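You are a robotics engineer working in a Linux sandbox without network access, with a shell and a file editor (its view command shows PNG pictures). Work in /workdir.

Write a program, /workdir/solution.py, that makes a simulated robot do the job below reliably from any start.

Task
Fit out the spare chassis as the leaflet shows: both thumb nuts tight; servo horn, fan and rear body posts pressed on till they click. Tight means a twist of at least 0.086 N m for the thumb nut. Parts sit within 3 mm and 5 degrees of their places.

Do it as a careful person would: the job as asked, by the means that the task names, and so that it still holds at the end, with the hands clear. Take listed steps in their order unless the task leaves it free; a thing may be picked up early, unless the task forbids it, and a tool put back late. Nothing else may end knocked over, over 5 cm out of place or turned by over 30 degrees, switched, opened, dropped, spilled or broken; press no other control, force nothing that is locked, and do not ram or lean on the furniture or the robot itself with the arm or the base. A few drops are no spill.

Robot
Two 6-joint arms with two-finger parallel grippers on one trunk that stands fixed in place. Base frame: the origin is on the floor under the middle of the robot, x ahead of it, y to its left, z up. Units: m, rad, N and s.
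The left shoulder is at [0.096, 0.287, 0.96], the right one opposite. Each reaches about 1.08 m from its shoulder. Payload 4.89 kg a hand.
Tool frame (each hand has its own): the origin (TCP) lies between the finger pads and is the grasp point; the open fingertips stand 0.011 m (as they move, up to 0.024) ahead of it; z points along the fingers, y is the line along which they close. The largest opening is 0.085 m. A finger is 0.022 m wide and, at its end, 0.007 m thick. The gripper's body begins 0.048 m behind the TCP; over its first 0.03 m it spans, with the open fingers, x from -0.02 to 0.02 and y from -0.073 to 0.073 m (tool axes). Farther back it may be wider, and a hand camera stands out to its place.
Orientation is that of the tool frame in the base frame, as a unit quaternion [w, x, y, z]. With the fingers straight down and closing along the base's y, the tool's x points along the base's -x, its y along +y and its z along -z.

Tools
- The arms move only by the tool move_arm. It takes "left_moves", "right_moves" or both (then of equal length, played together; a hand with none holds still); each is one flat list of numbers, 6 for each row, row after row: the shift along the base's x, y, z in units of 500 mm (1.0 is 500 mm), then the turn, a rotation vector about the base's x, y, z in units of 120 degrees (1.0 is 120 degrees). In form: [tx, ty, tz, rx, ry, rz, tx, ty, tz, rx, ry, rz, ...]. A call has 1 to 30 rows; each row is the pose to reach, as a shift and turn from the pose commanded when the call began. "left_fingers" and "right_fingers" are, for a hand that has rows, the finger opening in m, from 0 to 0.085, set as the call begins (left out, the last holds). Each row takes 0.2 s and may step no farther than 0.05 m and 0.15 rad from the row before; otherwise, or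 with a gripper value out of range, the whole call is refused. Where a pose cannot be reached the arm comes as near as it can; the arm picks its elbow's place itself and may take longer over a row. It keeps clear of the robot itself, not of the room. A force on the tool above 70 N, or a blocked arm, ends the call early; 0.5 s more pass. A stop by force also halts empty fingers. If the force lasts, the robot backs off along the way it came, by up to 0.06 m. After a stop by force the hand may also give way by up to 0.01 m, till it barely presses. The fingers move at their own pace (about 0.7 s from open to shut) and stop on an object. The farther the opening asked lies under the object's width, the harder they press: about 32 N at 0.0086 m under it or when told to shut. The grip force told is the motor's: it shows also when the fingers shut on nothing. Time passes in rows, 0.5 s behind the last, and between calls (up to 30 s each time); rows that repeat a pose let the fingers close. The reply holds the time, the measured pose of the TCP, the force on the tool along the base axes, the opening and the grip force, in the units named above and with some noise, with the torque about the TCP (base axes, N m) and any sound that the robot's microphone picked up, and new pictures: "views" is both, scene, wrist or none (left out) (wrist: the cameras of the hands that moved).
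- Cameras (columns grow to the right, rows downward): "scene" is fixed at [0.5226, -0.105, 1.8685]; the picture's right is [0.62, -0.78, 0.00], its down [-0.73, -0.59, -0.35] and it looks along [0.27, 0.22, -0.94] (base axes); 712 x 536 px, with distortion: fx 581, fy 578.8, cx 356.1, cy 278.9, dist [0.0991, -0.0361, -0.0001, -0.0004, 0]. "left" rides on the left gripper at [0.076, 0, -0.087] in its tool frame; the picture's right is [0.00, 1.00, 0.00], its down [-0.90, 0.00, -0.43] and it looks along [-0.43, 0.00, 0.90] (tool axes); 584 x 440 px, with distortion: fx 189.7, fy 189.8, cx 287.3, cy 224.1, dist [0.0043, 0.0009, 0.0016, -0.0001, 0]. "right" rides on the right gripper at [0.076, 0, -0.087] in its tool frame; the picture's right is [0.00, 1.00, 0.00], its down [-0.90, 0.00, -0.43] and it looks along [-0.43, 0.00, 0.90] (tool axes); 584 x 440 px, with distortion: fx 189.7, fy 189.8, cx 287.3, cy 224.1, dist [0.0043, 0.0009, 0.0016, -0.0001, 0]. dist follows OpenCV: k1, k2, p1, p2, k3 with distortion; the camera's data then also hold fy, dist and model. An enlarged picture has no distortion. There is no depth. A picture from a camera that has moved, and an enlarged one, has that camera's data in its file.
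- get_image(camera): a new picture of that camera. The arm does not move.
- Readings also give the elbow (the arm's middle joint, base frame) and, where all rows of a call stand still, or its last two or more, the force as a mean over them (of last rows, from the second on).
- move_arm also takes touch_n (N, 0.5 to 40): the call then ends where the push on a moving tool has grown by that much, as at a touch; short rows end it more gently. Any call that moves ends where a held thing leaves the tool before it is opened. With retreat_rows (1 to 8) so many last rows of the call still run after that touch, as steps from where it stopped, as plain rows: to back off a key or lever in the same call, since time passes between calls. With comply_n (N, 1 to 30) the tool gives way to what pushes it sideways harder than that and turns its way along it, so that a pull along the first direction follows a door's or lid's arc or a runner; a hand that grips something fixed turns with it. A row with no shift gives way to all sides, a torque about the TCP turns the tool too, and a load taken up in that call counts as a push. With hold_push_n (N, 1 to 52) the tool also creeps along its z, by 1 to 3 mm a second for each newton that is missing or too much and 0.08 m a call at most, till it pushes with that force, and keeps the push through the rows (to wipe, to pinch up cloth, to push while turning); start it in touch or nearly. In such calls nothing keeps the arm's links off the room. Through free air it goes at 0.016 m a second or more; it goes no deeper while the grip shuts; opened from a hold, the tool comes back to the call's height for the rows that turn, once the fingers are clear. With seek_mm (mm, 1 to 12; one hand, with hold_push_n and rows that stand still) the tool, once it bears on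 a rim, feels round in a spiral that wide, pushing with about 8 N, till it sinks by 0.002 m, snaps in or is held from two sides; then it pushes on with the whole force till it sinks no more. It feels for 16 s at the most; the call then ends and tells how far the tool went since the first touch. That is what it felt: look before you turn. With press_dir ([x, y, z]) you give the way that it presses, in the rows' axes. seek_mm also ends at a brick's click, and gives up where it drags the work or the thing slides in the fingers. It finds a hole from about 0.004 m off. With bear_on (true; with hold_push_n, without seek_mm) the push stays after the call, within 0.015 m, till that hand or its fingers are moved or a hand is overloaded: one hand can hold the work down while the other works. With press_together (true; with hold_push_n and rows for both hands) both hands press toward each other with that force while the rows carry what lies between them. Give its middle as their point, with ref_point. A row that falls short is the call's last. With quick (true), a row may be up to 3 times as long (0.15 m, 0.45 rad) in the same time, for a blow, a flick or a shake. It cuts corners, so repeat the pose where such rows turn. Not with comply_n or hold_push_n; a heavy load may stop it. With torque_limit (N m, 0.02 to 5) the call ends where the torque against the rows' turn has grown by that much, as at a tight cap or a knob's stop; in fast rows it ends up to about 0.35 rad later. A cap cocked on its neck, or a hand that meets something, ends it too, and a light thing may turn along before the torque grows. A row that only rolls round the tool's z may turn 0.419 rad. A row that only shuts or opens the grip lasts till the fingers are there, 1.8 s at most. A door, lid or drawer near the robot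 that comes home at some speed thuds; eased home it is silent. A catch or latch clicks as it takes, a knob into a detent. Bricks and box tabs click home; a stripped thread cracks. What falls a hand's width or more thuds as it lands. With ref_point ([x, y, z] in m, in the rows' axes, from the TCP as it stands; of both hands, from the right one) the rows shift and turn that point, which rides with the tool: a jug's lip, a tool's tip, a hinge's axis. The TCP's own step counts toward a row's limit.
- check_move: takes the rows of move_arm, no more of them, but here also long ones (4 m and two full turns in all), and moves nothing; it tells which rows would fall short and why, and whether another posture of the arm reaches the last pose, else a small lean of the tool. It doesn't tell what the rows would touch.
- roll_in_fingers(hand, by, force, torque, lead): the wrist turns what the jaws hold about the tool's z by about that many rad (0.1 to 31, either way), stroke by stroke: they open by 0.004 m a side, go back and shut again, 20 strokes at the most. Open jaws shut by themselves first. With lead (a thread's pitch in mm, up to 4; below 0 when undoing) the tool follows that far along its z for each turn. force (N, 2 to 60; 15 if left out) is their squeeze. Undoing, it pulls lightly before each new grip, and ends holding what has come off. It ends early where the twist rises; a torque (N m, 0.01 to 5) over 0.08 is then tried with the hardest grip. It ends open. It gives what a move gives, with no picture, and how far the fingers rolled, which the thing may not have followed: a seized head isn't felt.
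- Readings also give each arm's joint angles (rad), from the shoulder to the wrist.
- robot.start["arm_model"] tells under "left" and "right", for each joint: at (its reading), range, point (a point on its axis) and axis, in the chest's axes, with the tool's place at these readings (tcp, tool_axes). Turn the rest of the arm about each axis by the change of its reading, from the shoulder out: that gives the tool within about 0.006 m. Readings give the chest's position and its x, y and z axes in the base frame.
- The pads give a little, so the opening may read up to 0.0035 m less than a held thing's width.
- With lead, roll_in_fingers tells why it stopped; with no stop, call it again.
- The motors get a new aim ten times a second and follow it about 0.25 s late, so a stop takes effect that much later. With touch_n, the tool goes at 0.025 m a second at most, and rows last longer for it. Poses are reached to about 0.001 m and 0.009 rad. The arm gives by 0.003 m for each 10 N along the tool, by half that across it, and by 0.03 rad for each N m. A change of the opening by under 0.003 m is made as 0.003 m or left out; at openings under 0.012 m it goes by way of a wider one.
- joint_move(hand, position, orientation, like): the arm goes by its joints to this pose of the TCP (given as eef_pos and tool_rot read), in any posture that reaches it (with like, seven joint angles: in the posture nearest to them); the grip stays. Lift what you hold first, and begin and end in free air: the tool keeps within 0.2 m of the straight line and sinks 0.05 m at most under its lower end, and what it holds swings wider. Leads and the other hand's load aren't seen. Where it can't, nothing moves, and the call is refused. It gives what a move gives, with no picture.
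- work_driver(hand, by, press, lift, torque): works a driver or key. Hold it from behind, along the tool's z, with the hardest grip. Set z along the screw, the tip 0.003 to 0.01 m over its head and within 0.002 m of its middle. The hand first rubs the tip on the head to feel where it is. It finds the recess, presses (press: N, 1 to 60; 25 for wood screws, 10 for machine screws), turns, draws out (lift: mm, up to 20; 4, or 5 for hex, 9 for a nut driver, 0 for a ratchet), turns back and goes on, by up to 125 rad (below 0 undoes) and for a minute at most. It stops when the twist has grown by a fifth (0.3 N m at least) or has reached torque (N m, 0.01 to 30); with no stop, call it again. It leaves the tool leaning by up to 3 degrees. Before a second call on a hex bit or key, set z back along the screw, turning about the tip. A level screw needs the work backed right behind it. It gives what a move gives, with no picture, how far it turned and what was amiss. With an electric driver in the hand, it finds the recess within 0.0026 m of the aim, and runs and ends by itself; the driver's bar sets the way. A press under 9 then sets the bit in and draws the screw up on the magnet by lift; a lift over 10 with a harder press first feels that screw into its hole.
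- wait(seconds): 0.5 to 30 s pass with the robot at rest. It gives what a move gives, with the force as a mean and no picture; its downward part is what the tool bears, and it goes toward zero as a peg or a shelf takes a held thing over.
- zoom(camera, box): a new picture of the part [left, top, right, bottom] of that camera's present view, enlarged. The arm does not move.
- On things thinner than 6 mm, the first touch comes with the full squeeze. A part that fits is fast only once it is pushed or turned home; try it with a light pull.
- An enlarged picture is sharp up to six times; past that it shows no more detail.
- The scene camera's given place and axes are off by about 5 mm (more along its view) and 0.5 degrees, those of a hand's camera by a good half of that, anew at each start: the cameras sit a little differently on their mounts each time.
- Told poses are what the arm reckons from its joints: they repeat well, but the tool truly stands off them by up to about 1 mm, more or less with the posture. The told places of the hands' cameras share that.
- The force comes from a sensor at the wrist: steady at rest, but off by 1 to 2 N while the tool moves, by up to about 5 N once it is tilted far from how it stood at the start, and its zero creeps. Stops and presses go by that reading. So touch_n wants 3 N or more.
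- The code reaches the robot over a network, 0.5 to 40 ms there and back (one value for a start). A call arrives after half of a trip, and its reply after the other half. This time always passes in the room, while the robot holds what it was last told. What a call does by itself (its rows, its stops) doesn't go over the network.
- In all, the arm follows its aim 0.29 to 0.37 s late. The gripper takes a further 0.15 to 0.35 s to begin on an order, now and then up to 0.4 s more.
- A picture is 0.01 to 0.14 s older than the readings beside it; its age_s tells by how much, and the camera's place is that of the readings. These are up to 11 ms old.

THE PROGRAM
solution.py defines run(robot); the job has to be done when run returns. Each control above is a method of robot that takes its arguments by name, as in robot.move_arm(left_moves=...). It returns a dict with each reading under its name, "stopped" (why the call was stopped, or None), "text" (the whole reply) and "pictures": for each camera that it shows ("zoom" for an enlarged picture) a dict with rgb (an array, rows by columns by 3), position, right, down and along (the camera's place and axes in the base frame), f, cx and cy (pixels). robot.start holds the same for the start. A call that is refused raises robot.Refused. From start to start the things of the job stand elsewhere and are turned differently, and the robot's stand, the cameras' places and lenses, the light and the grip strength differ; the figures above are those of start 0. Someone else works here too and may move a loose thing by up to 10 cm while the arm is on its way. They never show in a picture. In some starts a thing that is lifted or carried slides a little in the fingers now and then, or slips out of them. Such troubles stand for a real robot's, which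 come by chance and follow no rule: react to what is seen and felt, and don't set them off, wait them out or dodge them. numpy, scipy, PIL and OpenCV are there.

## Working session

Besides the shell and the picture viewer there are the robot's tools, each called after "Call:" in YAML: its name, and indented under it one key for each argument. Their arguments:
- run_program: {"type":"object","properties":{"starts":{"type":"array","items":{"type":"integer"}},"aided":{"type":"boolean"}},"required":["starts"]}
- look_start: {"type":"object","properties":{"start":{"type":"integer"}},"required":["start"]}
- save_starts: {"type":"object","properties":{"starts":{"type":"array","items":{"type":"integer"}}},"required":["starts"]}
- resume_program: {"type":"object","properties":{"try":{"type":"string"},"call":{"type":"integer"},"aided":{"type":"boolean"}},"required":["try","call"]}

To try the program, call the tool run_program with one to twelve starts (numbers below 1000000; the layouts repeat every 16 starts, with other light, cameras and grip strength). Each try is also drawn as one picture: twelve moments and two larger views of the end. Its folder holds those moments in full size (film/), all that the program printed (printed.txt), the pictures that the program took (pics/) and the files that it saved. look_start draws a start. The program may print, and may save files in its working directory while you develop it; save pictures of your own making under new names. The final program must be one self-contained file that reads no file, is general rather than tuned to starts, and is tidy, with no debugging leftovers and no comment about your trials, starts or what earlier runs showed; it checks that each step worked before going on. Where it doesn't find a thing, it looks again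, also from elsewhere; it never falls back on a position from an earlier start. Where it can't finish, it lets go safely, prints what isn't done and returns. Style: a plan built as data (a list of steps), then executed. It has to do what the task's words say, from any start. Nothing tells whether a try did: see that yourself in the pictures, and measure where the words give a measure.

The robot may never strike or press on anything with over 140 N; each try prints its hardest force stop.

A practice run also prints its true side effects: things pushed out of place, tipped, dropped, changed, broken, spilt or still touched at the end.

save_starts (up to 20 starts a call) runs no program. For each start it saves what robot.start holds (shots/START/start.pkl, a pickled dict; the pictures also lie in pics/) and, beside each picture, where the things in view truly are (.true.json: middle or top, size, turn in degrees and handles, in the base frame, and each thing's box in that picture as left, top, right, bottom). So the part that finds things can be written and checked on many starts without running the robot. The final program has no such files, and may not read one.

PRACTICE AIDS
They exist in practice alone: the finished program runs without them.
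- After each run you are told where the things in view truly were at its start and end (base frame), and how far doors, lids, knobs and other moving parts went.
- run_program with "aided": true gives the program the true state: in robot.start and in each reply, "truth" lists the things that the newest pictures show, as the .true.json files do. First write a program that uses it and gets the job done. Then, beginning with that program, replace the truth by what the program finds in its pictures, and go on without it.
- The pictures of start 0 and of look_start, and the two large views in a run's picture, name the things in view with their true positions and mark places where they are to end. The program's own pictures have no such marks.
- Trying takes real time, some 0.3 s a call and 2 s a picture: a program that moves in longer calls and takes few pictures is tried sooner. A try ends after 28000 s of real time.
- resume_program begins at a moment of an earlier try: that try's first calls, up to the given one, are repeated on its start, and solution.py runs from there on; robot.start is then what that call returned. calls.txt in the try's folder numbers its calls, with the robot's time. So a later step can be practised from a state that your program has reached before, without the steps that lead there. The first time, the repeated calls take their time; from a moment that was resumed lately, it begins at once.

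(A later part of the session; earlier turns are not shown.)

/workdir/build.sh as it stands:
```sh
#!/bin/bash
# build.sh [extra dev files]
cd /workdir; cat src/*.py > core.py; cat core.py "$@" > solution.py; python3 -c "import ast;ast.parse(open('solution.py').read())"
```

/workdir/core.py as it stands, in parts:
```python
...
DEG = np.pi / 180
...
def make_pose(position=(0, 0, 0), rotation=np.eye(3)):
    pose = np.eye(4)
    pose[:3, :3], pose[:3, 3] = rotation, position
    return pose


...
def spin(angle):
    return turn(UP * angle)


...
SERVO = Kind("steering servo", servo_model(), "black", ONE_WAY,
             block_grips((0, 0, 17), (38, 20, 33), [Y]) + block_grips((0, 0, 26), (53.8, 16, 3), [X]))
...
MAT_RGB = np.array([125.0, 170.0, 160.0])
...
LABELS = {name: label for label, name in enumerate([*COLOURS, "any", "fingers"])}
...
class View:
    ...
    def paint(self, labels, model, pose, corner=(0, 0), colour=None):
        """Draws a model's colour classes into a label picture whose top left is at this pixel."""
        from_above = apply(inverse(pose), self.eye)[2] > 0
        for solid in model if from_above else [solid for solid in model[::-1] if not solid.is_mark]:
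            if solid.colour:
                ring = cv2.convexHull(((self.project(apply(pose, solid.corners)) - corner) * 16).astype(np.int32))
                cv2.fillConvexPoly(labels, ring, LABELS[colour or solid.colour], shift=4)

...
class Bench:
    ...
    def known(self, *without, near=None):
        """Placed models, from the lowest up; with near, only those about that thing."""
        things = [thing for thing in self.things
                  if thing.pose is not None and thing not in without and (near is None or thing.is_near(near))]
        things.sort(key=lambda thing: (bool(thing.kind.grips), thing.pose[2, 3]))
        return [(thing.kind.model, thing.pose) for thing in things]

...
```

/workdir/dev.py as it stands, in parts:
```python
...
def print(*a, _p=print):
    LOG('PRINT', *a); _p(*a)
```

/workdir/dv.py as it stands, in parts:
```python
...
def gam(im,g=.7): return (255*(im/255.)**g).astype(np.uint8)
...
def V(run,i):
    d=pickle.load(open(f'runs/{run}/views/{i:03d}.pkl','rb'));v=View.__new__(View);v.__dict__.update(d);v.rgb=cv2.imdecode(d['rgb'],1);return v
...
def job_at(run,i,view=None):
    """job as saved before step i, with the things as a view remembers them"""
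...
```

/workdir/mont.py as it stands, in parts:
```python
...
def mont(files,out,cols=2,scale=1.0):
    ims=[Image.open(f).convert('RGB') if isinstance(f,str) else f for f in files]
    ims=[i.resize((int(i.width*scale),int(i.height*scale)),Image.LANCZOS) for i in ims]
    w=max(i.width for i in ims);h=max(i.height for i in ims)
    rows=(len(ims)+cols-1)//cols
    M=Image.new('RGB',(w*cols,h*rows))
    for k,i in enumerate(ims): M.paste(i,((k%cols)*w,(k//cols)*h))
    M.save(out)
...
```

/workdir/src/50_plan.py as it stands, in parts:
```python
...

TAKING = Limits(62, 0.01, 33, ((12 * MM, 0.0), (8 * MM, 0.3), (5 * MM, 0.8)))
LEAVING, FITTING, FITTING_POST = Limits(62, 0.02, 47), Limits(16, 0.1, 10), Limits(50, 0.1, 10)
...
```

```bash
cd /workdir && cat src/70_job.py
```

```text
# ---------------------------------------------------------------------------- doing the job

PARKING = {"right": make_pose((0.55, -0.5, 1.1), DOWN), "left": make_pose((0.55, 0.6, 1.1), DOWN)}
OVERVIEW = (("right", -0.22), ("left", 0.15), ("left", 0.52))
LEAST_SHARES = np.linspace(0.5, 0.2, 12).clip(0.35)  # how much of an outline has to show, at each attempt of a step
SQUEEZE = 20 * MM
HEAVIEST_PART = 5.0
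SETTLING, SLIPPING = (0.5, 0.3, 0.15, 0.2, 0.3, 0.4), (0.7, 0.3, 2, 0.2, 3, 0.4)
SLIPS = [(slide * MM, swung * DEG) for slide in (0, 2, 4, 6, 9, -2, -5) for swung in (0, 6, -6)]
PECKS = [turn @ [0, reach * MM, 0] for reach, count in ((0.9, 6), (1.7, 10)) for turn in turns_about_z(count)]
PUSHES = (10, 16, 22, 30, 40)
STROKE, MOST_STROKES = 68 * DEG, 48
NUT_LOOSE, NUT_LIGHT, NUT_FIRM = 22 * MM, 12 * MM, 0.0
SNUG, TIGHT_ENOUGH, TIGHT = 0.05, 0.11, 0.14


def round_about(point, reach):
    return grid((reach, reach, 0), (2, 2, 1)) + point


def way_out(hand):
    """The most upward direction that runs between the fingers."""
    return unit(UP - hand[:3, Y] * hand[2, Y])


class Job:
    """The arms, what they know of the bench, and the moves that every step is made of."""

    def __init__(self, robot):
        self.readings = dict(robot.start)
        self.arms = {name: Arm(robot, name, self.readings) for name in PARKING}
        self.bench = Bench()
        self.active = None
        self.grip_width, self.idle_force = 0.0, np.zeros(3)
        self.chassis_lost = False
        self.least_share = LEAST_SHARES[0]

    # ------------------------------------------------------------------------ getting about

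    def go(self, arm, goal, opening=None, load=None):
        """Takes a hand to a pose by a free way, with the other arm parked."""
        if self.active not in (None, arm):
            self.park()
        self.active = arm
        gaps = {round(gap / MM) for gap in (arm.width, opening) if gap is not None}
        points = [part for gap in gaps for part in hand_points(gap)[1:]]
        if load:
            points += [apply(load.held, solid.surface(7 * MM)) for solid in load.kind.model if solid.has_body]
        way = way_to(arm, self.bench.relief(load), goal, thinned(np.concatenate(points)))
        if opening is not None and way[0][2, 3] > arm.aim[2, 3] + MM:
            arm.travel(way[0])
        arm.travel(*way, opening=opening)
        self.idle_force = arm.force

    def park(self):
        if self.active:
            self.go(self.active, PARKING[self.active.name])
        self.active = None

    # ------------------------------------------------------------------------ looking

    def calibrate(self, arm):
        """Finds how the hand's camera sits, from its own finger pads."""
        views = []
        for opening in (0.06, 0.025):
            arm.set_fingers(opening)
            pads = np.concatenate([solid.corners for solid in finger_model(opening) if solid.exact])
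            views.append(arm.look(apply(arm.pose, np.r_[pads + 8 * MM, pads - [8 * MM, 8 * MM, 0]])))
        arm.set_fingers(WIDE_OPEN)
        error, share = mount_error(views)
        if share < 0.7:
            raise Trouble(f"the {arm.name} camera does not show its fingers")
        arm.mount_error = error

    def overview(self, aside=0.0):
        """Pictures of the whole table."""
        views = []
        for name, y in OVERVIEW:
            arm = self.arms[name]
            self.go(arm, make_pose((0.816 - abs(aside) / 2, y + aside, 1.073), DOWN), WIDE_OPEN)
            if np.array_equal(arm.mount_error, np.eye(4)):
                self.calibrate(arm)
            views.append(arm.look(grid((0.27, 0.3, 0), (2, 2, 1)) + [0.84, y, TABLE]))
        return views

    def survey(self):
        """Finds the chassis and every other thing on the table, going close to those that are in doubt."""
        bench = self.bench
        for aside in (0.0, 0.06, -0.06):
            doubtful = []
            try:
                views = self.overview(aside)
            except Trouble as trouble:
                print(f"Looking over the table: {trouble}.")
                continue
            bench.map_mat(views)
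            for thing in bench.things:
                quality, thing.pose = next(iter(bench.matches(thing, views)), (0.0, None))
                doubtful += [thing] * bool(thing.kind.grips and quality < 0.5 + 0.2 * (thing.kind is POST))
            if bench.chassis.pose is not None and self.refit(bench.chassis, views, 6 * MM):
                break
        else:
            raise Trouble("the chassis was not found")
        bench.map_clutter(views)
        for part in sorted(doubtful, key=lambda part: -part.kind.size[Z]):
            try:
                self.find(part)
            except Trouble as trouble:
                print(f"Looking over the table: {trouble}.")

    def views_of(self, point, frame, baseline=np.eye(3)[1], distance=0.10):
        """Two pictures of a point from different sides, each taking in the frame; none where no arm gets there."""
        relief = self.bench.relief()
        for arm in sorted(self.arms.values(), key=lambda arm: np.linalg.norm(arm.base - point) - 0.1 * (arm is self.active)):
            pair = viewpoints(arm, relief, point, baseline, distance)
            if pair is not None:
                views = []
                for pose in sorted(pair, key=lambda pose: difference(pose, arm.aim)[0]):
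                    self.go(arm, pose, WIDE_OPEN)
                    views.append(arm.look(frame))
                return views
        return []

    def inspect(self, part, place, may_tumble=True):
        """Looks at a part from near by to find just how it lies; gives the merit of what was found.

        Where the pictures fit its lying level in the given place about as well as any other pose, that one is taken.
        """
        bench = self.bench
        longest = part.pose[:3, part.kind.size[:2].argmax()]
        baseline = unit(np.cross(UP, longest)) if abs(longest[2]) < 0.9 else np.eye(3)[1]
        views = self.views_of(part.middle, part.box(0.025), baseline)
        if not views:
            return 0.0
        for thing in bench.things:
            if not thing.kind.grips and thing.pose is not None and thing.is_near(part):
                self.refit(thing, views, 3 * MM)
        evidence, others = [Evidence(view, bench.known(part)) for view in views], bench.known(part, near=part)
        merit, pose = locate(part.kind, evidence, part.pose, others, may_tumble)
        if place is not None and difference(pose, place)[0] < 0.01:
            seated = refine(part.kind, evidence, part.kind.twin_of(place, pose), others)
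            merit, pose = seated if seated[0] > merit - 0.06 else (merit, pose)
        if merit > FAIR_MERIT:
            part.pose = right_face_up(part.kind, views, pose, part.pose)
        return merit

    def guesses(self, part, where):
        """Poses where a part may be: near a point, or, for a number, in an overview taken so far aside."""
        part.pose = None
        views = self.views_of(where, round_about(where, 0.13), distance=0.16) if np.ndim(where) else self.overview(where)
        matches = self.bench.matches(part, views) if views else []
        if views and (not matches or matches[0][0] < 0.5):
            matches = sorted(matches + self.bench.matches(part, views, True), key=lambda match: -match[0])
        return [pose for quality, pose in matches[:3] if quality > 0.15]

    def find(self, part, place=None):
        """Makes sure where a loose part is, searching ever wider for it if need be."""
        on_chassis = [apply(self.bench.chassis.pose, np.array([x, 0, 0.02])) for x in (-0.09, 0.09)]
        searches = [(None, SURE_MERIT), (part.middle, SURE_MERIT)] if part.pose is not None else []
        searches += [(0.0, FAIR_MERIT + 0.05)] + [(where, FAIR_MERIT) for where in (*on_chassis, 0.09, -0.09)]
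        best = (0.0, None)
        for where, enough in searches:
            for part.pose in [part.pose] if where is None else self.guesses(part, where):
                if best[0] < SURE_MERIT:
                    best = max(best, (self.inspect(part, place), part.pose), key=lambda match: match[0])
            if best[0] > enough:
                part.pose = best[1]
                return
        part.pose = None
        raise Trouble(f"the {part.kind.name} was not found")

    def find_chassis(self):
        for aside in (0.0, 0.06, -0.06):
            views = self.overview(aside)
            for _, pose in self.bench.matches(self.bench.chassis, views)[:2]:
                self.bench.move(self.bench.chassis, pose)
                if self.refit(self.bench.chassis, views, 6 * MM):
                    self.chassis_lost = False
                    return
        raise Trouble("the chassis was not found")

    def sight(self, view, thing):
        """A thing in a view, with what may hide it there: its neighbours, the fingers and what they held."""
        loads = [other for other in self.bench.things if other.held is not None and other is not thing]
        in_hand = [(load.kind.model, view.hand @ load.held) for load in loads] + [view.fingers]
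        return view.sight(thing.kind.model, self.bench.known(thing, *loads, near=thing) + in_hand)

    def refit(self, thing, views, reach):
        """Follows a thing that lies level and may have shifted a little; tells whether it was seen."""
        height = self.bench.place_of(thing.step)[2, 3] if thing.step else TABLE
        pose, share = fit_edges([self.sight(view, thing) for view in views], thing.pose, (3, 3, 0.3, 0.05, 0.05, 1),
                                reach, levelled(thing.pose, height))
        seen = share > self.least_share
        if seen:
            self.bench.move(thing, pose)
        return seen

    def follow_chassis(self, view, *earlier):
        """Keeps track of the chassis in a close view; earlier views make its pose more exact."""
        self.chassis_lost = not any(self.refit(self.bench.chassis, [view], reach * MM) for reach in (3, 8))
        if self.chassis_lost:
            raise Trouble("the chassis is not where it was")
        if earlier:
            self.refit(self.bench.chassis, [view, *earlier], 3 * MM)

    def learn_held(self, view, part):
        """Notes how a part that was just gripped sits in the fingers, and the edges that show on it."""
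        part.pose = view.hand @ part.held
        if not part.kind.squash:
            pose, share = fit_edges([self.sight(view, part)], part.pose, SETTLING, 1.5 * MM, axes=view.hand[:3, :3])
            part.pose = pose if share > 0.5 else part.pose
        part.held, part.edges = inverse(view.hand) @ part.pose, view.edges_on(part.kind.model, part.pose)
        if len(part.edges[0]) < 30:
            raise Trouble(f"the {part.kind.name} does not show in the fingers")

    def follow_held(self, view, part):
        """Finds how the part sits in the fingers, where it may have slid or swung; tells whether it was seen."""
        part.pose = expected = view.hand @ part.held
        sights, axes = [(view, lambda pose: part.edges)], view.hand[:3, :3]
        pose, share = fit_edges(sights, expected, SETTLING, 1 * MM, axes=axes)
        pinch = apply(view.hand, UP * (fingertip(view.width) - 5 * MM))
        for slide, swung in SLIPS:
            start = make_pose(pinch - UP * slide, turn(axes[:, 1] * swung)) @ shifted(expected, -pinch)
            other = fit_edges(sights, start, SLIPPING, 1.5 * MM, axes=axes)
            if other[1] - 0.1 > share:
                pose, share = other[0], other[1] - 0.1
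        seen = share > 0.8 * self.least_share
        if seen:
            part.pose, part.held = pose, inverse(view.hand) @ pose
        return seen

    # ------------------------------------------------------------------------ handling

    def pick(self, part, route):
        arm, kind = route.arm, part.kind
        part.pose = route.source
        hand = part.pose @ route.grasp
        back = way_out(hand)
        self.go(arm, shifted(hand, back * 0.05), route.opening)
        view = arm.look(part.box(0.01))
        pose, share = fit_edges([self.sight(view, part)], part.pose, (2, 2, 0.2, 0.3, 0.3, 2))
        if share < 0.9 * self.least_share:
            raise Trouble(f"the {kind.name} is no longer where it was")
        part.pose, hand = pose, pose @ route.grasp
        arm.travel(shifted(hand, back * 0.035))
        if arm.move(hand, stride=5 * MM, touch_n=4) and arm.pose[2, 3] > hand[2, 3] + 1.5 * MM:
            raise Trouble(f"the fingers met something on the way to the {kind.name}")
        held = inverse(arm.pose) @ part.pose
        held[1, 3] = inverse(route.grasp)[1, 3]
        if kind.squash:
            arm.set_fingers(route.width + 2 * MM)
            arm.set_fingers(route.width - kind.squash)
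            arm.call("wait", seconds=2.0)
        else:
            arm.set_fingers(route.width - SQUEEZE)
        view = arm.look(part.box(0.004), 3.2)
        if not ((arm.squeezing or kind.squash) and -4 * MM - kind.squash < arm.width - route.width < 2 * MM):
            arm.set_fingers(max(route.opening, arm.width + 5 * MM))
            raise Trouble(f"the fingers did not close on the {kind.name}")
        part.held, self.grip_width = held, arm.width
        self.learn_held(view, part)

    def still_held(self, arm, part):
        """Whether the fingers' readings are as they were; those of a soft part tell nothing."""
        return part.kind.squash or (arm.squeezing and abs(arm.width - self.grip_width) < 1.5 * MM)

    def shows_in_hand(self, arm, part):
        return self.follow_held(arm.look(apply(arm.pose @ part.held, part.kind.corners), 3), part)

    def is_fast(self, arm, part, step):
        """Whether a gripped part has already clicked or been screwed into its place, as a light pull shows."""
        at_place = np.linalg.norm(part.middle - apply(self.bench.place_of(step), part.kind.middle)) < 7 * MM
        return (at_place and step.fastening in ("click", "screw")
                and arm.move(raised(arm.aim, 0.01), stride=3 * MM, touch_n=4) and self.still_held(arm, part))

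    def lift(self, arm, height):
        """Lifts a gripped part; tells whether it came free. One that is caught is lowered again."""
        start = arm.pose[2, 3]
        arm.travel(raised(arm.aim, height), stride=5 * MM)
        caught = self.idle_force[2] - arm.force[2] > HEAVIEST_PART
        if caught:
            arm.lower(start)
        return not caught

    def carry(self, arm, part, pose):
        """Brings a held part to a pose."""
        self.go(arm, pose @ inverse(part.held), load=part)
        if not self.still_held(arm, part):
            raise Trouble(f"the {part.kind.name} slipped in the fingers")

    def let_go(self, arm, part, opening):
        """Opens the fingers and withdraws; from a long part that leans on it, the hand draws back along its axis."""
        part.pose, part.held = arm.pose @ part.held, None
        arm.set_fingers(opening)
        if part.box(0)[:, 2].max() > TABLE + 0.12 and tilt_of(part.pose) > 45 * DEG:
< truncated lines 297-310 >
...m.reaches(hand) and lean_of(hand) < 65 * DEG:
            arm.travel(raised(hand, 0.022))
        self.touch_down(arm, part, opening)

    def line_up(self, arm, part, step, turned):
        """Brings a held part right over its place, looking at both on the way down."""
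        bench, height, views = self.bench, (step.entry + 7) * MM, []
        clear = max(CARRY_HEIGHT - bench.place_of(step)[2, 3], height + (35 if step.base is not CHASSIS else 8) * MM)
        self.carry(arm, part, raised(bench.place_of(step) @ turned, clear))
        while len(views) < 4:
            part.pose = arm.pose @ part.held
            views.append(arm.look(np.r_[part.box(0.004), round_about(bench.place_of(step)[:3, 3], 0.06)]))
            if not (self.still_held(arm, part) and self.follow_held(views[-1], part)):
                raise Trouble(f"the {part.kind.name} is not in the fingers as it was")
            self.follow_chassis(*views[::-1])
            if step.base is not CHASSIS:
                self.refit(bench.base_of(step), views, 2 * MM)
            hand = bench.place_of(step) @ turned @ inverse(part.held)
            if not arm.reaches(hand) or bench.relief(part).crowding(raised(hand, (step.proud + 1.5) * MM), arm.width) == np.inf:
                raise Trouble(f"the fingers have no room as they now hold the {part.kind.name}")
            arm.travel(raised(hand, height))
            if np.less(difference(views[-1].hand, raised(hand, height)), (0.004, 0.03)).all():
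                return
        raise Trouble(f"the {part.kind.name} could not be lined up")

    def height_left(self, arm, part, step):
        return (arm.pose @ part.held)[2, 3] - self.bench.place_of(step)[2, 3]

    def peck(self, arm, part, bottom, is_in):
        """Touches down at spots round the present one, never dragging the part, until it is in."""
        start = raised(arm.pose, 3 * MM)
        for spot in PECKS:
            if self.still_held(arm, part) and not is_in():
                arm.lose_aim()
                arm.move(raised(arm.aim, 3 * MM), shifted(start, spot))
                arm.lower(bottom)

    def seat(self, arm, part, step, feel):
        """Lowers a part into its place, feeling round for the way in if asked to; tells whether it went in."""
        def is_in():
            return arm.clicked or self.height_left(arm, part, step) < (step.proud + 2) * MM

        def on_rim():
            return not is_in() and self.height_left(arm, part, step) > (step.entry - 1.2) * MM

        arm.clicked = False
        bottom = arm.pose[2, 3] - self.height_left(arm, part, step) + (step.proud if step.fastening == "slide" else -2) * MM
        arm.lower(bottom)
        if feel and on_rim() and part.kind is HORN:
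            self.peck(arm, part, bottom, lambda: not on_rim())
        elif feel and not is_in() and self.height_left(arm, part, step) > (step.entry - 2) * MM:
            arm.press(8, seek_mm=3)
        if step.fastening == "click":
            for push in PUSHES:
                if push <= part.kind.friction and not arm.clicked and self.still_held(arm, part):
                    arm.press(push)
            if not arm.clicked:
                self.shows_in_hand(arm, part)
        elif not is_in():
            arm.lower(bottom, 9)
        return is_in() or (step.fastening == "slide" and self.height_left(arm, part, step) < (step.entry - 8) * MM)

    def press_home(self, arm, part, step, height):
        """Presses with the fingertips on a part that stands this high in its place, until it is down or clicks."""
        opening, clicks = max(0.0, self.grip_width - 13 * MM), step.fastening == "click"
        top = apply(self.bench.place_of(step), UP * part.kind.size[Z])
        hand = make_pose(top + UP * fingertip(opening), swing(arm.aim[:3, Z], -UP) @ arm.aim[:3, :3])
        self.go(arm, raised(hand, height + 0.014), opening)
        arm.lower(hand[2, 3] - 7 * MM, 4 if clicks else 10)
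        for push in PUSHES[1:]:
            if clicks and not arm.clicked:
                arm.press(push)
        arm.travel(raised(arm.aim, 0.03), opening=opening + 0.01 + 0.02 * clicks)
        if clicks and not arm.clicked:
            if part.kind.two_faced:
                part.pose = part.kind.overturned(part.pose)
            raise Trouble(f"the {part.kind.name} does not click")

    def put_in_place(self, part, route, step):
        arm = route.arm
        turned = make_pose(rotation=self.bench.place_of(step)[:3, :3].T @ route.target[:3, :3])
        for feel in (False, True, False, True):
            self.line_up(arm, part, step, turned)
            if self.seat(arm, part, step, feel):
                break
            if not self.lift(arm, (step.entry + 12) * MM - self.height_left(arm, part, step)):
                break
        else:
            raise Trouble(f"the {part.kind.name} does not go into its place")
        height = max(0.0, self.height_left(arm, part, step))
        if step.fastening == "rest":
            arm.move(raised(arm.aim, 2 * MM))  # or the opening fingertips would slip down over a flat part's edges
        self.let_go(arm, part, route.release)
        if step.fastening == "click" and not arm.clicked:
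            self.confirm(part, step, height, 0.7)
            self.press_home(arm, part, step, height)
        elif step.fastening == "slide" and (step.proud + 3) * MM < height < (step.entry - 8) * MM:
            self.press_home(arm, part, step, height)

    def sits(self, part, step, height=0.0, leeway=1.0):
        """Whether a part, as last seen, is this far above its place; it may seem a little lower."""
        place = raised(self.bench.place_of(step), height)
        gap = part.kind.gap(raised(part.pose, np.clip(place[2, 3] - part.pose[2, 3], 0, 1.5 * MM)), place)
        return np.less(gap, (3 * MM * leeway, 5 * DEG * leeway)).all()

    def confirm(self, part, step, height=0.0, leeway=1.0):
        """Checks in pictures that a part that was let go sits this far above its place."""
        bench = self.bench
        part.pose = levelled(part.pose, bench.place_of(step)[2, 3] + height)
        view = self.active.look(np.r_[part.box(0.004), round_about(part.middle, 0.05)])
        if not self.refit(bench.chassis, [view], 3 * MM):
            self.find_chassis()
        place = raised(bench.place_of(step), height)
        starts = [part.pose, part.kind.twin_of(place, part.pose)]
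        if part.kind is HORN:
            starts = [twisted(HORN, Evidence(view, bench.known(part)), start) for start in starts]
        part.pose, share = max((fit_edges([self.sight(view, part)], start, (1.5, 1.5, 0.3, 0.3, 0.3, 3), 1.5 * MM)
                                for start in starts), key=lambda fit: fit[1])
        if not (share > 0.6 and self.sits(part, step, height, 0.8 * leeway)):
            if not (self.inspect(part, place, False) > FAIR_MERIT and self.sits(part, step, height, leeway)):
                self.chassis_lost = True
                raise Trouble(f"the {part.kind.name} does not sit in its place")

    def choose_route(self, part, step):
        """The way on for a part; where there seems to be none, the table is looked over from elsewhere."""
        for aside in (0.0, 0.09, -0.09):
            if aside:
                self.bench.map_clutter(self.overview(aside))
            route, final = self.bench.route(list(self.arms.values()), part, step)
            if route:
                return route, final
        raise Trouble(f"there is no way to take the {part.kind.name}")

    def mount(self, part, step):
        """Fetches a part, by way of the mat where one grasp will not do, and puts it in its place."""
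        for _ in range(6):
            self.find(part, self.bench.place_of(step))
            if step.fastening in ("rest", "slide") and self.sits(part, step, leeway=0.8):
                return
            route, final = self.choose_route(part, step)
            part.failed_grasps.append(route.family)
            self.pick(part, route)
            if self.is_fast(route.arm, part, step):
                self.let_go(route.arm, part, route.opening)
                part.pose = self.bench.place_of(step)
                return
            if not (self.lift(route.arm, 0.015) and self.still_held(route.arm, part)):
                if route.arm.squeezing or part.kind.squash:
                    self.touch_down(route.arm, part, route.opening)
                raise Trouble(f"the {part.kind.name} did not come up as it was gripped")
            if final:
                self.put_in_place(part, route, step)
                self.confirm(part, step, step.proud * MM * (step.fastening == "screw"), 1 + (step.fastening == "click"))
                return
            self.set_down(route.arm, part, route.target, route.release)
            part.failed_grasps.pop()
        raise Trouble(f"the {part.kind.name} could not be brought upright")

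    # ------------------------------------------------------------------------ screwing

    def stroke_start(self, step, half_turn):
        return self.bench.place_of(step) @ make_pose(UP * (3.5 * MM + fingertip(NUT.size[1])), half_turn @ DOWN)

    def reach_for_nut(self, step):
        """Puts the open fingers round a nut on its stud; gives the arm and which way round its hand is."""
        def awkwardness(choice):
            arm, start = choice[0], self.stroke_start(step, choice[1])
            stretch, roll, _ = arm.posture(np.array([raised(start, 0.04), start @ make_pose(rotation=spin(STROKE))]))
            return abs(roll).max() + 100 * max(0.0, stretch.max() - 0.79) + 2 * (arm is not self.active)

        arm, half_turn = min(((arm, half_turn) for arm in self.arms.values() for half_turn in TWO_WAY), key=awkwardness)
        self.go(arm, raised(self.stroke_start(step, half_turn), 0.035), NUT_LOOSE + 4 * MM)
        self.follow_chassis(arm.look(round_about(self.bench.place_of(step)[:3, 3], 0.05)))
        start = self.stroke_start(step, half_turn)
        arm.travel(raised(start, 0.02))
        if arm.move(start, stride=5 * MM, touch_n=4) and arm.pose[2, 3] > start[2, 3] + 2 * MM:
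            raise Trouble("the fingers met something on the way to the nut")
        return arm, half_turn

    def firm_stroke(self, arm, idle):
        """Turns on in small steps with the full grip until the nut is tight; gives the greatest steady twist felt."""
        twists, steady = [0.0, 0.0], 0.0
        while len(twists) < 17 and steady < TIGHT:
            arm.roll(STROKE / 15, NUT_FIRM)
            twists.append(arm.twist - idle)
            steady = max(steady, np.mean(twists[-3:]))
        return steady

    def tighten(self, nut, step):
        """Runs a nut down its stud stroke by stroke, then makes it tight."""
        arm, half_turn = self.reach_for_nut(step)
        start, idle_twists, snug, twist = arm.aim, [], False, 0.0
        for stroke in range(1, MOST_STROKES + 1):
            idle_force = arm.force
            idle_twists.append(arm.twist)
            idle = np.mean(idle_twists[-15:])
            if snug:
                before, twist = twist, self.firm_stroke(arm, idle)
                tight, snug = twist >= TIGHT or min(before, twist) > TIGHT_ENOUGH, twist > SNUG
            else:
                stopped = arm.roll(STROKE, NUT_LIGHT, torque_limit=0.09)
                tight, snug = False, bool(stopped) or arm.twist - idle > 1.3 * SNUG
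            gripped = abs(arm.width - NUT.size[1]) < 2 * MM
            if tight or not gripped or stroke == MOST_STROKES:
                break
            start = shifted(start, (arm.force - idle_force) * [1, 1, 0] * 0.07 * MM)
            arm.roll(turn_vector(inverse(arm.aim) @ start)[2], NUT_LOOSE, (start - arm.aim)[:3, 3])
            if stroke % 12 == 0:
                self.follow_chassis(arm.look(round_about(self.bench.place_of(step)[:3, 3], 0.05)))
                start = self.stroke_start(step, half_turn)
        arm.set_fingers(NUT_LOOSE)
        arm.travel(raised(arm.aim, 0.035), stride=0.015)
        if gripped and not (tight or snug):
            nut.step, nut.pose = None, NUT.overturned(nut.pose)
            raise Trouble("the nut does not take the thread this way up")
        nut.step = None
        self.confirm(nut, step)
        nut.step = step
        if not (tight and gripped):
            raise Trouble("the nut is not tight yet")

    # ------------------------------------------------------------------------ steps

    def recover(self, part):
        """Backs out of a move that went wrong, and puts down what is still in the hand."""
        arm = self.active
        if part.held is None:
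            if arm and arm.width < WIDE_OPEN - 8 * MM:
                arm.set_fingers(arm.width + 4 * MM)
        elif arm.squeezing or (part.kind.squash and self.shows_in_hand(arm, part)):
            self.go(arm, raised(self.bench.place_aside(arm, part), 0.08) @ inverse(part.held), load=part)
            self.touch_down(arm, part, max(arm.width, self.grip_width) + part.kind.squash + 10 * MM)
        else:
            arm.set_fingers(arm.width + 10 * MM)
            part.pose, part.held = arm.pose @ part.held, None
            part.pose = raised(part.pose, self.bench.relief(part).ground(part.middle) - part.box(0)[:, 2].min())
            del part.failed_grasps[-1:]

    def carry_out(self, step):
        """Does one step of the plan, trying again where something goes wrong."""
        loose = [thing for thing in self.bench.things if thing.kind is step.kind and not thing.step]
        part = min(loose, key=lambda thing: thing.pose is None)
        for attempt, self.least_share in enumerate(LEAST_SHARES):
            try:
                if attempt:
                    self.recover(part)
                if self.chassis_lost:
                    self.find_chassis()
                if not part.step:
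                    self.mount(part, step)
                    part.step = step
                if step.fastening == "screw":
                    self.tighten(part, step)
                return
            except Trouble as trouble:
                print(f"At the {step.name}: {trouble}.")
        raise Trouble(f"the {step.name} could not be fitted")

    def finish(self):
        """Leaves the hands empty and clear."""
        for _ in range(3):
            try:
                for part in self.bench.things:
                    if part.held is not None:
                        self.recover(part)
                return self.park()
            except Trouble as trouble:
                print(f"Clearing the hands: {trouble}.")


def run(robot):
    job, steps = Job(robot), list(PLAN)
    try:
        job.survey()
        while steps:
            job.carry_out(steps[0])
            steps.pop(0)
    except Exception as trouble:
        print(f"Stopped: {trouble}.")
    job.finish()
    print("Not done: " + ", ".join(step.name for step in steps) + "." if steps else "The chassis is fitted out.")
```

```bash
cd /workdir && cat src/60_bench.py; cat t30.py; cat dv.py
```

```text
# ---------------------------------------------------------------------------- the plan

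@dataclass
class Step:
    """One part to fit: its place on the chassis (mm, degrees) and how it is made fast.

    entry is how far above its place it first meets what takes it, and proud how far above it
    may stand when the fingers let go; it then slides, or is screwed, the rest of the way. A part
    that sits on another names that one's kind as its base, and its place is in that one's frame.
    A nut's yaw is where the fingers begin each stroke, so as to pass the shock absorber.
    """
    name: str
    kind: Kind
    position: tuple
    entry: float
    fastening: str = "rest"
    yaw: float = 0.0
    base: Kind = CHASSIS
    proud: float = 0.0

    @property
    def place(self):
        return make_pose(np.array(self.position) * MM, spin(self.yaw * DEG))


PLAN = [
    Step("steering servo", SERVO, (-66.1, 45, 3), 12),
    Step("servo horn", HORN, (-10, 0, 36.5), 4.5, "click", base=SERVO),
    Step("speed control", CONTROL, (32.2, 45, 3), 4),
    Step("receiver", RECEIVER, (-15, 45, 3), 4),
    Step("fan", FAN, (0, 0, 18), 3, "click", base=CONTROL),
    Step("front battery pack", PACK, (-36.2, -46.5, 3), 4),
    Step("rear battery pack", PACK, (36.2, -46.5, 3), 4),
    Step("battery strap", STRAP, (0, -46.5, 26), 12),
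    Step("front thumb nut", NUT, (-81.1, -46.5, 28.5), 9.5, "screw", yaw=18, proud=5),
    Step("rear thumb nut", NUT, (81.1, -46.5, 28.5), 9.5, "screw", yaw=50, proud=5),
    Step("foam bumper", BUMPER, (-179.1, 0, 3), 69, "slide", proud=9),
    Step("bumper plate", PLATE, (-174.1, 0, 25), 47, yaw=90),
    Step("motor side body post", POST, (158.2, 27, 44), 10, "click"),
    Step("battery side body post", POST, (158.2, -27, 44), 10, "click"),
]
SEARCH_ORDER = [CHASSIS, WIDE_STAND, NARROW_STAND, BUMPER, PACK, PACK, STRAP, PLATE, SERVO, CONTROL, RECEIVER,
                FAN, HORN, POST, POST, NUT, NUT]


# ---------------------------------------------------------------------------- what is where

@dataclass(eq=False)
class Thing:
    """pose is None while it is not known; step is set once it is in its place, held while it is in a hand."""
    kind: Kind
    pose: np.ndarray = None
    step: Step = None
    held: np.ndarray = None
    edges: tuple = None
    failed_grasps: list = field(default_factory=list)

    @property
    def middle(self):
        return apply(self.pose, self.kind.middle)

    def box(self, margin):
        """Points round the thing, for framing a picture."""
        return (apply(self.pose, self.kind.corners)[:, None] + grid((margin, margin, 0), (2, 2, 1))).reshape(-1, 3)

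    def is_near(self, other):
        return np.linalg.norm(self.middle - other.middle) < self.kind.radius + other.kind.radius + 0.05


def tipped(kind, rests, tips):
    """Poses that touch the table at upright resting poses, tipped in each of these ways; overturned ones hang just above."""
    poses = []
    for tip in tips:
        lowest = kind.corners[(kind.corners @ tip[2]).argmin()]
        pivot = lowest * [1, 1, 0] if tip[2, 2] > 0.2 else tip @ lowest * [1, 1, 0] + UP * 5 * MM * (tip[2, 2] < -0.6)
        poses += [rest @ make_pose(pivot - tip @ lowest, tip) for rest in rests]
    return poses


def tip_of(pose):
    """The rotation of a pose, less its turn about the vertical."""
    facing_up = pose @ make_pose(rotation=turn([np.pi * (pose[2, 2] < -0.7), 0, 0]))
    return levelled(facing_up, TABLE)[:3, :3].T @ pose[:3, :3]


def ways_to_leave(part):
    """Ways to tip a part as it is left on the mat, best first: so that it ends upright, on its side, or as it is."""
    kind, tilt = part.kind, tilt_of(part.pose) / DEG
    breadths = kind.size[[Y, X]]
    toppling = np.arctan(breadths / kind.size[Z]) / DEG
    turning_over = (60,) if kind is BUMPER else (90, 108, 135)
    for angle in (88,) if kind is POST else (0, 15, 30, 42, 52) + turning_over * int(tilt > 135):
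        axes = np.flatnonzero(angle < toppling - 4 if angle < 80 else breadths < 0.05)
        if len(axes) and angle < max(tilt, 1) + 90 * (kind is POST):
            yield [turn(np.eye(3)[axis] * s * angle * DEG) for axis in axes for s in BOTH][:4 if angle else 1]
    yield [tip_of(part.pose)]


def cheapest(routes):
    return min(filter(None, routes), key=lambda route: route.cost, default=None)


class Bench:
    """The things on the table, as last seen."""

    def __init__(self):
        self.things = [Thing(kind) for kind in SEARCH_ORDER]
        self.chassis = self.things[0]
        self.mat = None
        self.clutter = np.full(np.array(MAP_SHAPE) // 10, TABLE, np.float32)
        self.shown_free = np.zeros(self.clutter.shape, bool)

    def known(self, *without, near=None):
        """Placed models, from the lowest up; with near, only those about that thing."""
        things = [thing for thing in self.things
                  if thing.pose is not None and thing not in without and (near is None or thing.is_near(near))]
        things.sort(key=lambda thing: (bool(thing.kind.grips), thing.pose[2, 3]))
        return [(thing.kind.model, thing.pose) for thing in things]

    def relief(self, *without):
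        return Relief(self.known(*without), self.clutter)

    def on_table(self, place, margin=0.0):
        return cv2.pointPolygonTest(self.mat, (float(place[0]), float(place[1])), True) > margin

    def base_of(self, step):
        return next(thing for thing in self.things if thing.kind is step.base)

    def place_of(self, step):
        return self.base_of(step).pose @ step.place

    def riders(self, base):
        """The parts that have been fitted on a thing."""
        return [thing for thing in self.things if thing.step and (base is self.chassis or thing.step.base is base.kind)]

    def move(self, thing, pose):
        for rider in self.riders(thing):
            rider.pose = pose @ inverse(thing.pose) @ rider.pose
        thing.pose = pose

    def matches(self, thing, views, tumbled=False):
        """Where views show something like this thing, best first: quality and pose."""
        kind, unsure = thing.kind, [thing] + self.riders(thing)
        largest = 0.07 if kind.grips else 1 if kind is CHASSIS else 0.12
        evidence = [Evidence(view, self.known(*unsure), largest) for view in views]
        places = likely_places(kind, evidence, self.on_table, self.relief(*unsure).ground)
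        return search(kind, evidence, places[:5 if tumbled else 12], tumbled)

    def map_mat(self, views):
        places = []
        for view in views:
            teal = cv2.erode((view.colours[LABELS["mat"]] > 0.5).astype(np.uint8), np.ones((7, 7), np.uint8))
            places.append(view.on_plane(np.argwhere(teal)[::7, ::-1], TABLE)[:, :2])
        self.mat = cv2.convexHull(np.concatenate(places).astype(np.float32))

    def map_clutter(self, views):
        """Takes the back of the table for a wall where no view has shown it free, save for thin strips."""
        places = np.moveaxis(np.indices(self.clutter.shape), 0, -1) * 10 * MM + MAP_CORNER + 5 * MM
        places = np.dstack([places, np.full(self.clutter.shape, TABLE)])
        self.shown_free |= places[..., 0] < BACK_OF_TABLE + 0.04
        for view in views:
            pixels = view.project(places)
            columns, rows = np.moveaxis(np.clip(pixels, 0, view.size - 1).astype(int), -1, 0)
            self.shown_free |= view.shows(pixels) & ~Evidence(view, self.known(), 0.07).clutter[rows, columns]
        block = np.ones((5, 5), np.uint8)
        bulky = cv2.dilate(cv2.morphologyEx((~self.shown_free).astype(np.uint8), cv2.MORPH_OPEN, block), block)
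        self.clutter[:] = np.where(self.shown_free | (bulky == 0), TABLE, TABLE + 0.35)

    def resting_places(self, relief, kind, arms, towards):
        """Poses, upright on the bare mat, where one of the arms can take a part with the fingers straight down."""
        spots = grid((0.16, 0.5, 0), (17, 51, 1)) + [0.78, 0.15, TABLE]
        spots = spots[[self.on_table(spot, kind.radius * 0.6 + 0.025) for spot in spots]]
        hands = np.array([make_pose(spot, DOWN) for spot in spots])
        spots = spots[np.min([arm.posture(hands)[0] for arm in arms], 0) < 0.76]
        footprint = grid((*kind.size[:2] / 2 + 0.022, 0), (13, 13, 1)) + kind.middle * [1, 1, 0]
        poses = []
        for rotation in turns_about_z(24):
            bare = spots[(relief.coarse[cells(spots[:, None] + footprint @ rotation.T, 10)] < TABLE + MM).all(1)]
            chosen = []
            for spot in bare[np.argsort(np.linalg.norm(bare - towards, axis=1))]:
                if len(chosen) < 14 and all(np.linalg.norm(spot - other) > 0.07 for other in chosen):
                    chosen.append(spot)
            poses += [make_pose(spot, rotation) for spot in chosen]
        return poses

    def place_aside(self, arm, part):
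        """The nearest free spot where a held part can be put down just as it hangs in the hand."""
        relief, pose = self.relief(part), arm.pose @ part.held
        targets = tipped(part.kind, self.resting_places(relief, part.kind, [arm], pose[:3, 3]), [tip_of(pose)])
        for target in sorted(targets, key=lambda target: np.dot(difference(target, pose), (1, 0.1))):
            hand = raised(target @ inverse(part.held), 0.01)
            if (arm.reaches(hand) and arm.reaches(raised(hand, 0.08)) and relief.links_clear(arm, hand)
                    and relief.crowding(hand, arm.width + 8 * MM) < np.inf):
                return target
        raise Trouble(f"there is no room to put the {part.kind.name} down")

    def route(self, arms, part, step):
        """The best way on for a part, if any, and whether it leads to the part's place or to a stop on the mat."""
        kind, relief, place = part.kind, self.relief(part), self.place_of(step)
        places = [place @ make_pose(UP * step.proud * MM, symmetry) for symmetry in kind.symmetries]
        limits = FITTING_POST if kind is POST else FITTING
        lift = max(CARRY_HEIGHT - place[2, 3], (step.entry + 15) * MM)

        def direct(thing):
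            return cheapest(best_route(arm, relief, thing, places, 0, limits, lift) for arm in arms)

        route = direct(part)
        if route:
            return route, True
        above = make_pose(place[:3, 3] + UP * lift, DOWN)
        finishers = [arm for arm in arms if arm.posture(above)[0] < MAX_STRETCH] or arms
        rests = self.resting_places(relief, kind, finishers, (part.middle + place[:3, 3]) / 2)
        for tips in ways_to_leave(part):
            targets = [target for target in tipped(kind, rests, tips)
                       if np.greater(kind.gap(target, part.pose), (0.1, 30 * DEG)).any()]
            for _ in range(3):
                costs = [2 * np.linalg.norm(target[:3, 3] - place[:3, 3]) for target in targets]
                route = targets and cheapest(best_route(arm, relief, part, targets, costs, LEAVING, 0.09) for arm in arms)
                if not route:
                    break
                if (tilt_of(route.target) > DEG and kind is not POST) or direct(Thing(kind, route.target)):
                    return route, False
                targets = [target for target in targets if difference(target, route.target)[0] > 0.04]
        return None, False

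from dv import *
job=job_at('040_start114',0,25);b=job.bench
servo=next(t for t in b.things if t.kind is SERVO)
R=spin(113*DEG);T=make_pose(np.array([.66,.19,.769])-R@SERVO.middle,R)
ims=[]
for ids in ((23,24),(25,26),(27,28),(30,31)):
    vs=[V('040_start114',i) for i in ids];ev=[Evidence(v,b.known(servo),None if ids[0]==23 else .07) for v in vs]
    m,p=refine(SERVO,ev,T,b.known(servo));print(ids,'q %.2f'%match_quality(SERVO,ev,T),'merit %.2f'%m,pp(p),'q %.2f'%match_quality(SERVO,ev,p))
    e=ev[ids[0]==27];L=e.layers[:,1:-1,1:-1]
    ims+=[draw(e.view,[(SERVO.model,p)],1),Image.fromarray((np.dstack([L[LABELS['red']].clip(0),L[LABELS['black']].clip(0),(-L[LABELS['black']]).clip(0)])*255).astype(np.uint8))]
mont(ims,'/tmp/m.png',4,.75)
from core import *
import pickle,json,glob,sys
from PIL import Image
from mont import mont
np.set_printoptions(precision=3,suppress=True,linewidth=200)
def loadv(run):
    out=[]
    for d in pickle.load(open(run+'/log.pkl','rb')):
        v=View.__new__(View);v.__dict__.update(d);v.mat_rgb=d.get("mat_rgb",mat_colour(v.rgb,MAT_RGB/2));out.append(v)
    return out
def gam(im,g=.7): return (255*(im/255.)**g).astype(np.uint8)
def truth(s): return json.load(open(f'shots/{s%16}/pics/000_scene.true.json'))['things']
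def draw(v,items,scale=1.5,crop=False):
    im=cv2.resize(gam(v.rgb),None,fx=scale,fy=scale,interpolation=cv2.INTER_CUBIC);Q=[]
    for model,pose in items:
        p,t=v.outline(model,pose,[],max(.0008,3*v.depth(pose[:3,3])/v.focal/scale));q=(v.project(apply(pose,p))+.5)*scale-.5;Q.append(q)
        for u in q: cv2.circle(im,tuple((u*16).astype(int)),12,(255,0,255),-1,cv2.LINE_AA,4)
    if crop and len(Q[0]):
        lo=np.maximum(Q[0].min(0)-30,0).astype(int);hi=(Q[0].max(0)+30).astype(int);im=im[lo[1]:hi[1],lo[0]:hi[0]]
    return Image.fromarray(im)
KINDS={'spare chassis':CHASSIS,'saddle pack':PACK,'battery strap':STRAP,'steering servo':SERVO,'radio receiver':RECEIVER,'speed control':CONTROL,'foam bumper':BUMPER,'bumper plate':PLATE,'thumb nut':NUT,'body post':POST,'servo horn':HORN,'cooling fan':FAN}
def true_poses(s,T=None):
    out=[];T=T or truth(s);ys=[t for t in truth(s) if 'post' in t['name']][0]['centre'][1]
    out+=[(WIDE_STAND,make_pose((.82,ys+.0195,.74)),0),(NARROW_STAND,make_pose((.8,ys+.53,.74)),0)]
    for t in T:
        k=KINDS[t['name']];R=spin(t['yaw']*DEG);c=np.array(t['centre'])-R@k.middle
        if abs(c[2]-.74)<.0012 or k is CHASSIS: c[2]=.74
        out.append((k,make_pose(c,R),t['tilt']))
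    return out
def err(k,p,q):
    a=min(difference(p,q@make_pose(rotation=S))[1] for S in k.symmetries)
    return np.linalg.norm(apply(p,k.middle)-apply(q,k.middle))*1000,a/DEG
BY={k.name:k for k in (CHASSIS,WIDE_STAND,NARROW_STAND,SERVO,HORN,CONTROL,RECEIVER,FAN,PACK,STRAP,NUT,BUMPER,PLATE,POST)}
def V(run,i):
    d=pickle.load(open(f'runs/{run}/views/{i:03d}.pkl','rb'));v=View.__new__(View);v.__dict__.update(d);v.rgb=cv2.imdecode(d['rgb'],1);return v
def nxt(run,i,name):
    """poses of things as the following view remembers them"""
    try: w=V(run,i+1)
    except Exception: w=V(run,i)
    return [(BY[n].model,p) for n,p,h,s in w.things if name in n and p is not None]
def job_at(run,i,view=None):
    """job as saved before step i, with the things as a view remembers them"""
    import core
    st=pickle.load(open(f'runs/{run}/states/{i}.pkl','rb'))
    job=Job(type('R',(),dict(start=dict(st['readings'],pictures={n:d['lens'] for n,d in st['arms'].items()}))))
    for n,d in st['arms'].items(): job.arms[n].__dict__.update(d)
    job.bench.mat,job.bench.clutter=st['mat'],st['clutter']
    for t,d in zip(job.bench.things,st['things']):
        t.__dict__.update(d);t.step=next((s for s in PLAN if s.name==d['step']),None)
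    if view is not None:
        for t,(n,p,h,s) in zip(job.bench.things,V(run,view).things):
            t.pose=p;t.step=next((x for x in PLAN if x.name==s),None)
    return job
def pp(p): return '%s T%.0f y%.0f'%((p[:3,3]*1000).round(1),tilt_of(p)/DEG,np.arctan2(p[1,0],p[0,0])/DEG)
def show(r): return r and '%s c%.1f lean %.0f/%.0f w%.0f/%.0f/%.0f -> %s'%(r.arm.name,r.cost,lean_of(r.source@r.grasp)/DEG,lean_of(r.target@r.grasp)/DEG,r.width/MM,r.opening/MM,r.release/MM,pp(r.target))
class Clean:
    """views of a clean run, from its pics"""
    def __init__(s,run):
        s.dir='runs/%s/pics/'%run;s.nums=sorted(int(f.split('/')[-1].split('_')[0]) for f in glob.glob(s.dir+'*_zoom.json'))
        s.arms={n:type('A',(),dict(mount_error=np.eye(4),width=.085,mat_rgb=MAT_RGB/2))() for n in ('right','left')}
        for n,k in (('right',0),('left',3)):
            s.arms[n].mat_rgb=mat_colour(np.array(Image.open(s.dir+'%03d_zoom.png'%s.nums[k+2]).convert('RGB')),MAT_RGB/2)
            e,share=mount_error([s.view(s.nums[k+i],n,w) for i,w in enumerate((.06,.025))]);s.arms[n].mount_error=e;print(n,share)
    def view(s,n,arm,width=.085):
        d=json.load(open(s.dir+'%03d_zoom.json'%n));d['rgb']=np.array(Image.open(s.dir+'%03d_zoom.png'%n).convert('RGB'));s.arms[arm].width=width
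        return View(d,s.arms[arm])
def chassis_at(x,y,yaw): return make_pose(np.array([x,y,TABLE])+spin(yaw*DEG)@[.016,0,0],spin(yaw*DEG))
```

```bash
cd /workdir && export OMP_NUM_THREADS=1 && grep -n "TAKING" src/50_plan.py && sed -i 's/^TAKING = Limits(62, 0.01, 33,/TAKING = Limits(62, 0.01, 50,/' src/50_plan.py && grep -n "TAKING =" src/50_plan.py && ./build.sh && cat > t31.py <<'E'
from dv import *
job=job_at('040_start114',0,25);b=job.bench
servo=next(t for t in b.things if t.kind is SERVO)
R=spin(113*DEG);T=make_pose(np.array([.66,.19,.769])-R@SERVO.middle,R)
ims=[]
for i in (23,24,25,27,28,30):
    v=V('040_start114',i)
    lab=np.zeros(v.rgb.shape[:2],np.uint8)
    for m,p in b.known(servo): v.paint(lab,m,p)
    l2=np.zeros_like(lab);v.paint(l2,SERVO.model,T)
    v.paint(lab,*v.fingers,colour='fingers')
    smooth = cv2.GaussianBlur(v.rgb.astype(np.float32), (0, 0), 0.8)
    level = np.log(smooth * (MAT_RGB / v.mat_rgb).astype(np.float32) + 12)
    f=(level.mean(2), level[..., 0] - level[..., 1], level[..., 2] - level[..., 1])
    c=(lab==LABELS['carbon'])&(l2==0);s=(l2==LABELS['black'])&(lab!=LABELS['fingers'])
    print(i,'carbon',[np.percentile(x[c],[5,25,50,75,95]).round(2) for x in f])
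    if s.any(): print(i,'servo ',[np.percentile(x[s],[5,25,50,75,95]).round(2) for x in f])
    ims.append(Image.fromarray(gam(v.rgb)))
mont(ims,'/tmp/m.png',3,.9)
E
python3 t31.py
```

```text
126:TAKING = Limits(62, 0.01, 33, ((12 * MM, 0.0), (8 * MM, 0.3), (5 * MM, 0.8)))
194:    source = Station(arm, relief, poses[usable], widths[usable], sources, 0, TAKING, 0.08)
126:TAKING = Limits(62, 0.01, 50, ((12 * MM, 0.0), (8 * MM, 0.3), (5 * MM, 0.8)))
23 carbon [array([3.72, 4.05, 4.24, 4.37, 4.52]), array([-0.03,  0.01,  0.02,  0.03,  0.04]), array([-0.16, -0.15, -0.14, -0.12, -0.09])]
23 servo  [array([3.28, 3.56, 3.72, 3.78, 3.95]), array([-0.16,  0.  ,  0.02,  0.03,  0.09]), array([-0.16, -0.14, -0.12, -0.1 , -0.07])]
24 carbon [array([3.78, 4.1 , 4.29, 4.43, 4.61]), array([-0.03,  0.  ,  0.01,  0.02,  0.03]), array([-0.15, -0.13, -0.12, -0.1 , -0.06])]
24 servo  [array([3.26, 3.58, 3.66, 3.71, 4.1 ]), array([-0.01,  0.  ,  0.01,  0.02,  0.09]), array([-0.14, -0.11, -0.1 , -0.09, -0.07])]
25 carbon [array([3.75, 4.16, 4.33, 4.46, 4.62]), array([-0.11,  0.  ,  0.02,  0.03,  0.04]), array([-0.15, -0.14, -0.12, -0.1 , -0.06])]
25 servo  [array([3.48, 3.64, 3.7 , 3.74, 4.15]), array([-0.  ,  0.01,  0.02,  0.04,  0.5 ]), array([-0.15, -0.12, -0.11, -0.09, -0.08])]
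27 carbon [array([3.69, 4.14, 4.43, 4.61, 4.84]), array([-0.08,  0.04,  0.05,  0.06,  0.07]), array([-0.21, -0.16, -0.13, -0.11, -0.09])]
28 carbon [array([3.62, 4.09, 4.38, 4.52, 4.67]), array([-0.11, -0.01,  0.01,  0.02,  0.03]), array([-0.15, -0.13, -0.12, -0.09, -0.05])]
28 servo  [array([3.48, 3.81, 3.96, 4.03, 4.17]), array([-0.  ,  0.01,  0.01,  0.03,  0.34]), array([-0.17, -0.11, -0.1 , -0.08, -0.07])]
30 carbon [array([3.61, 4.11, 4.35, 4.5 , 4.72]), array([-0.09,  0.01,  0.02,  0.03,  0.04]), array([-0.17, -0.15, -0.13, -0.11, -0.05])]
30 servo  [array([3.31, 3.65, 3.74, 3.8 , 4.21]), array([-0.  ,  0.01,  0.02,  0.04,  0.39]), array([-0.15, -0.12, -0.11, -0.1 , -0.08])]
```

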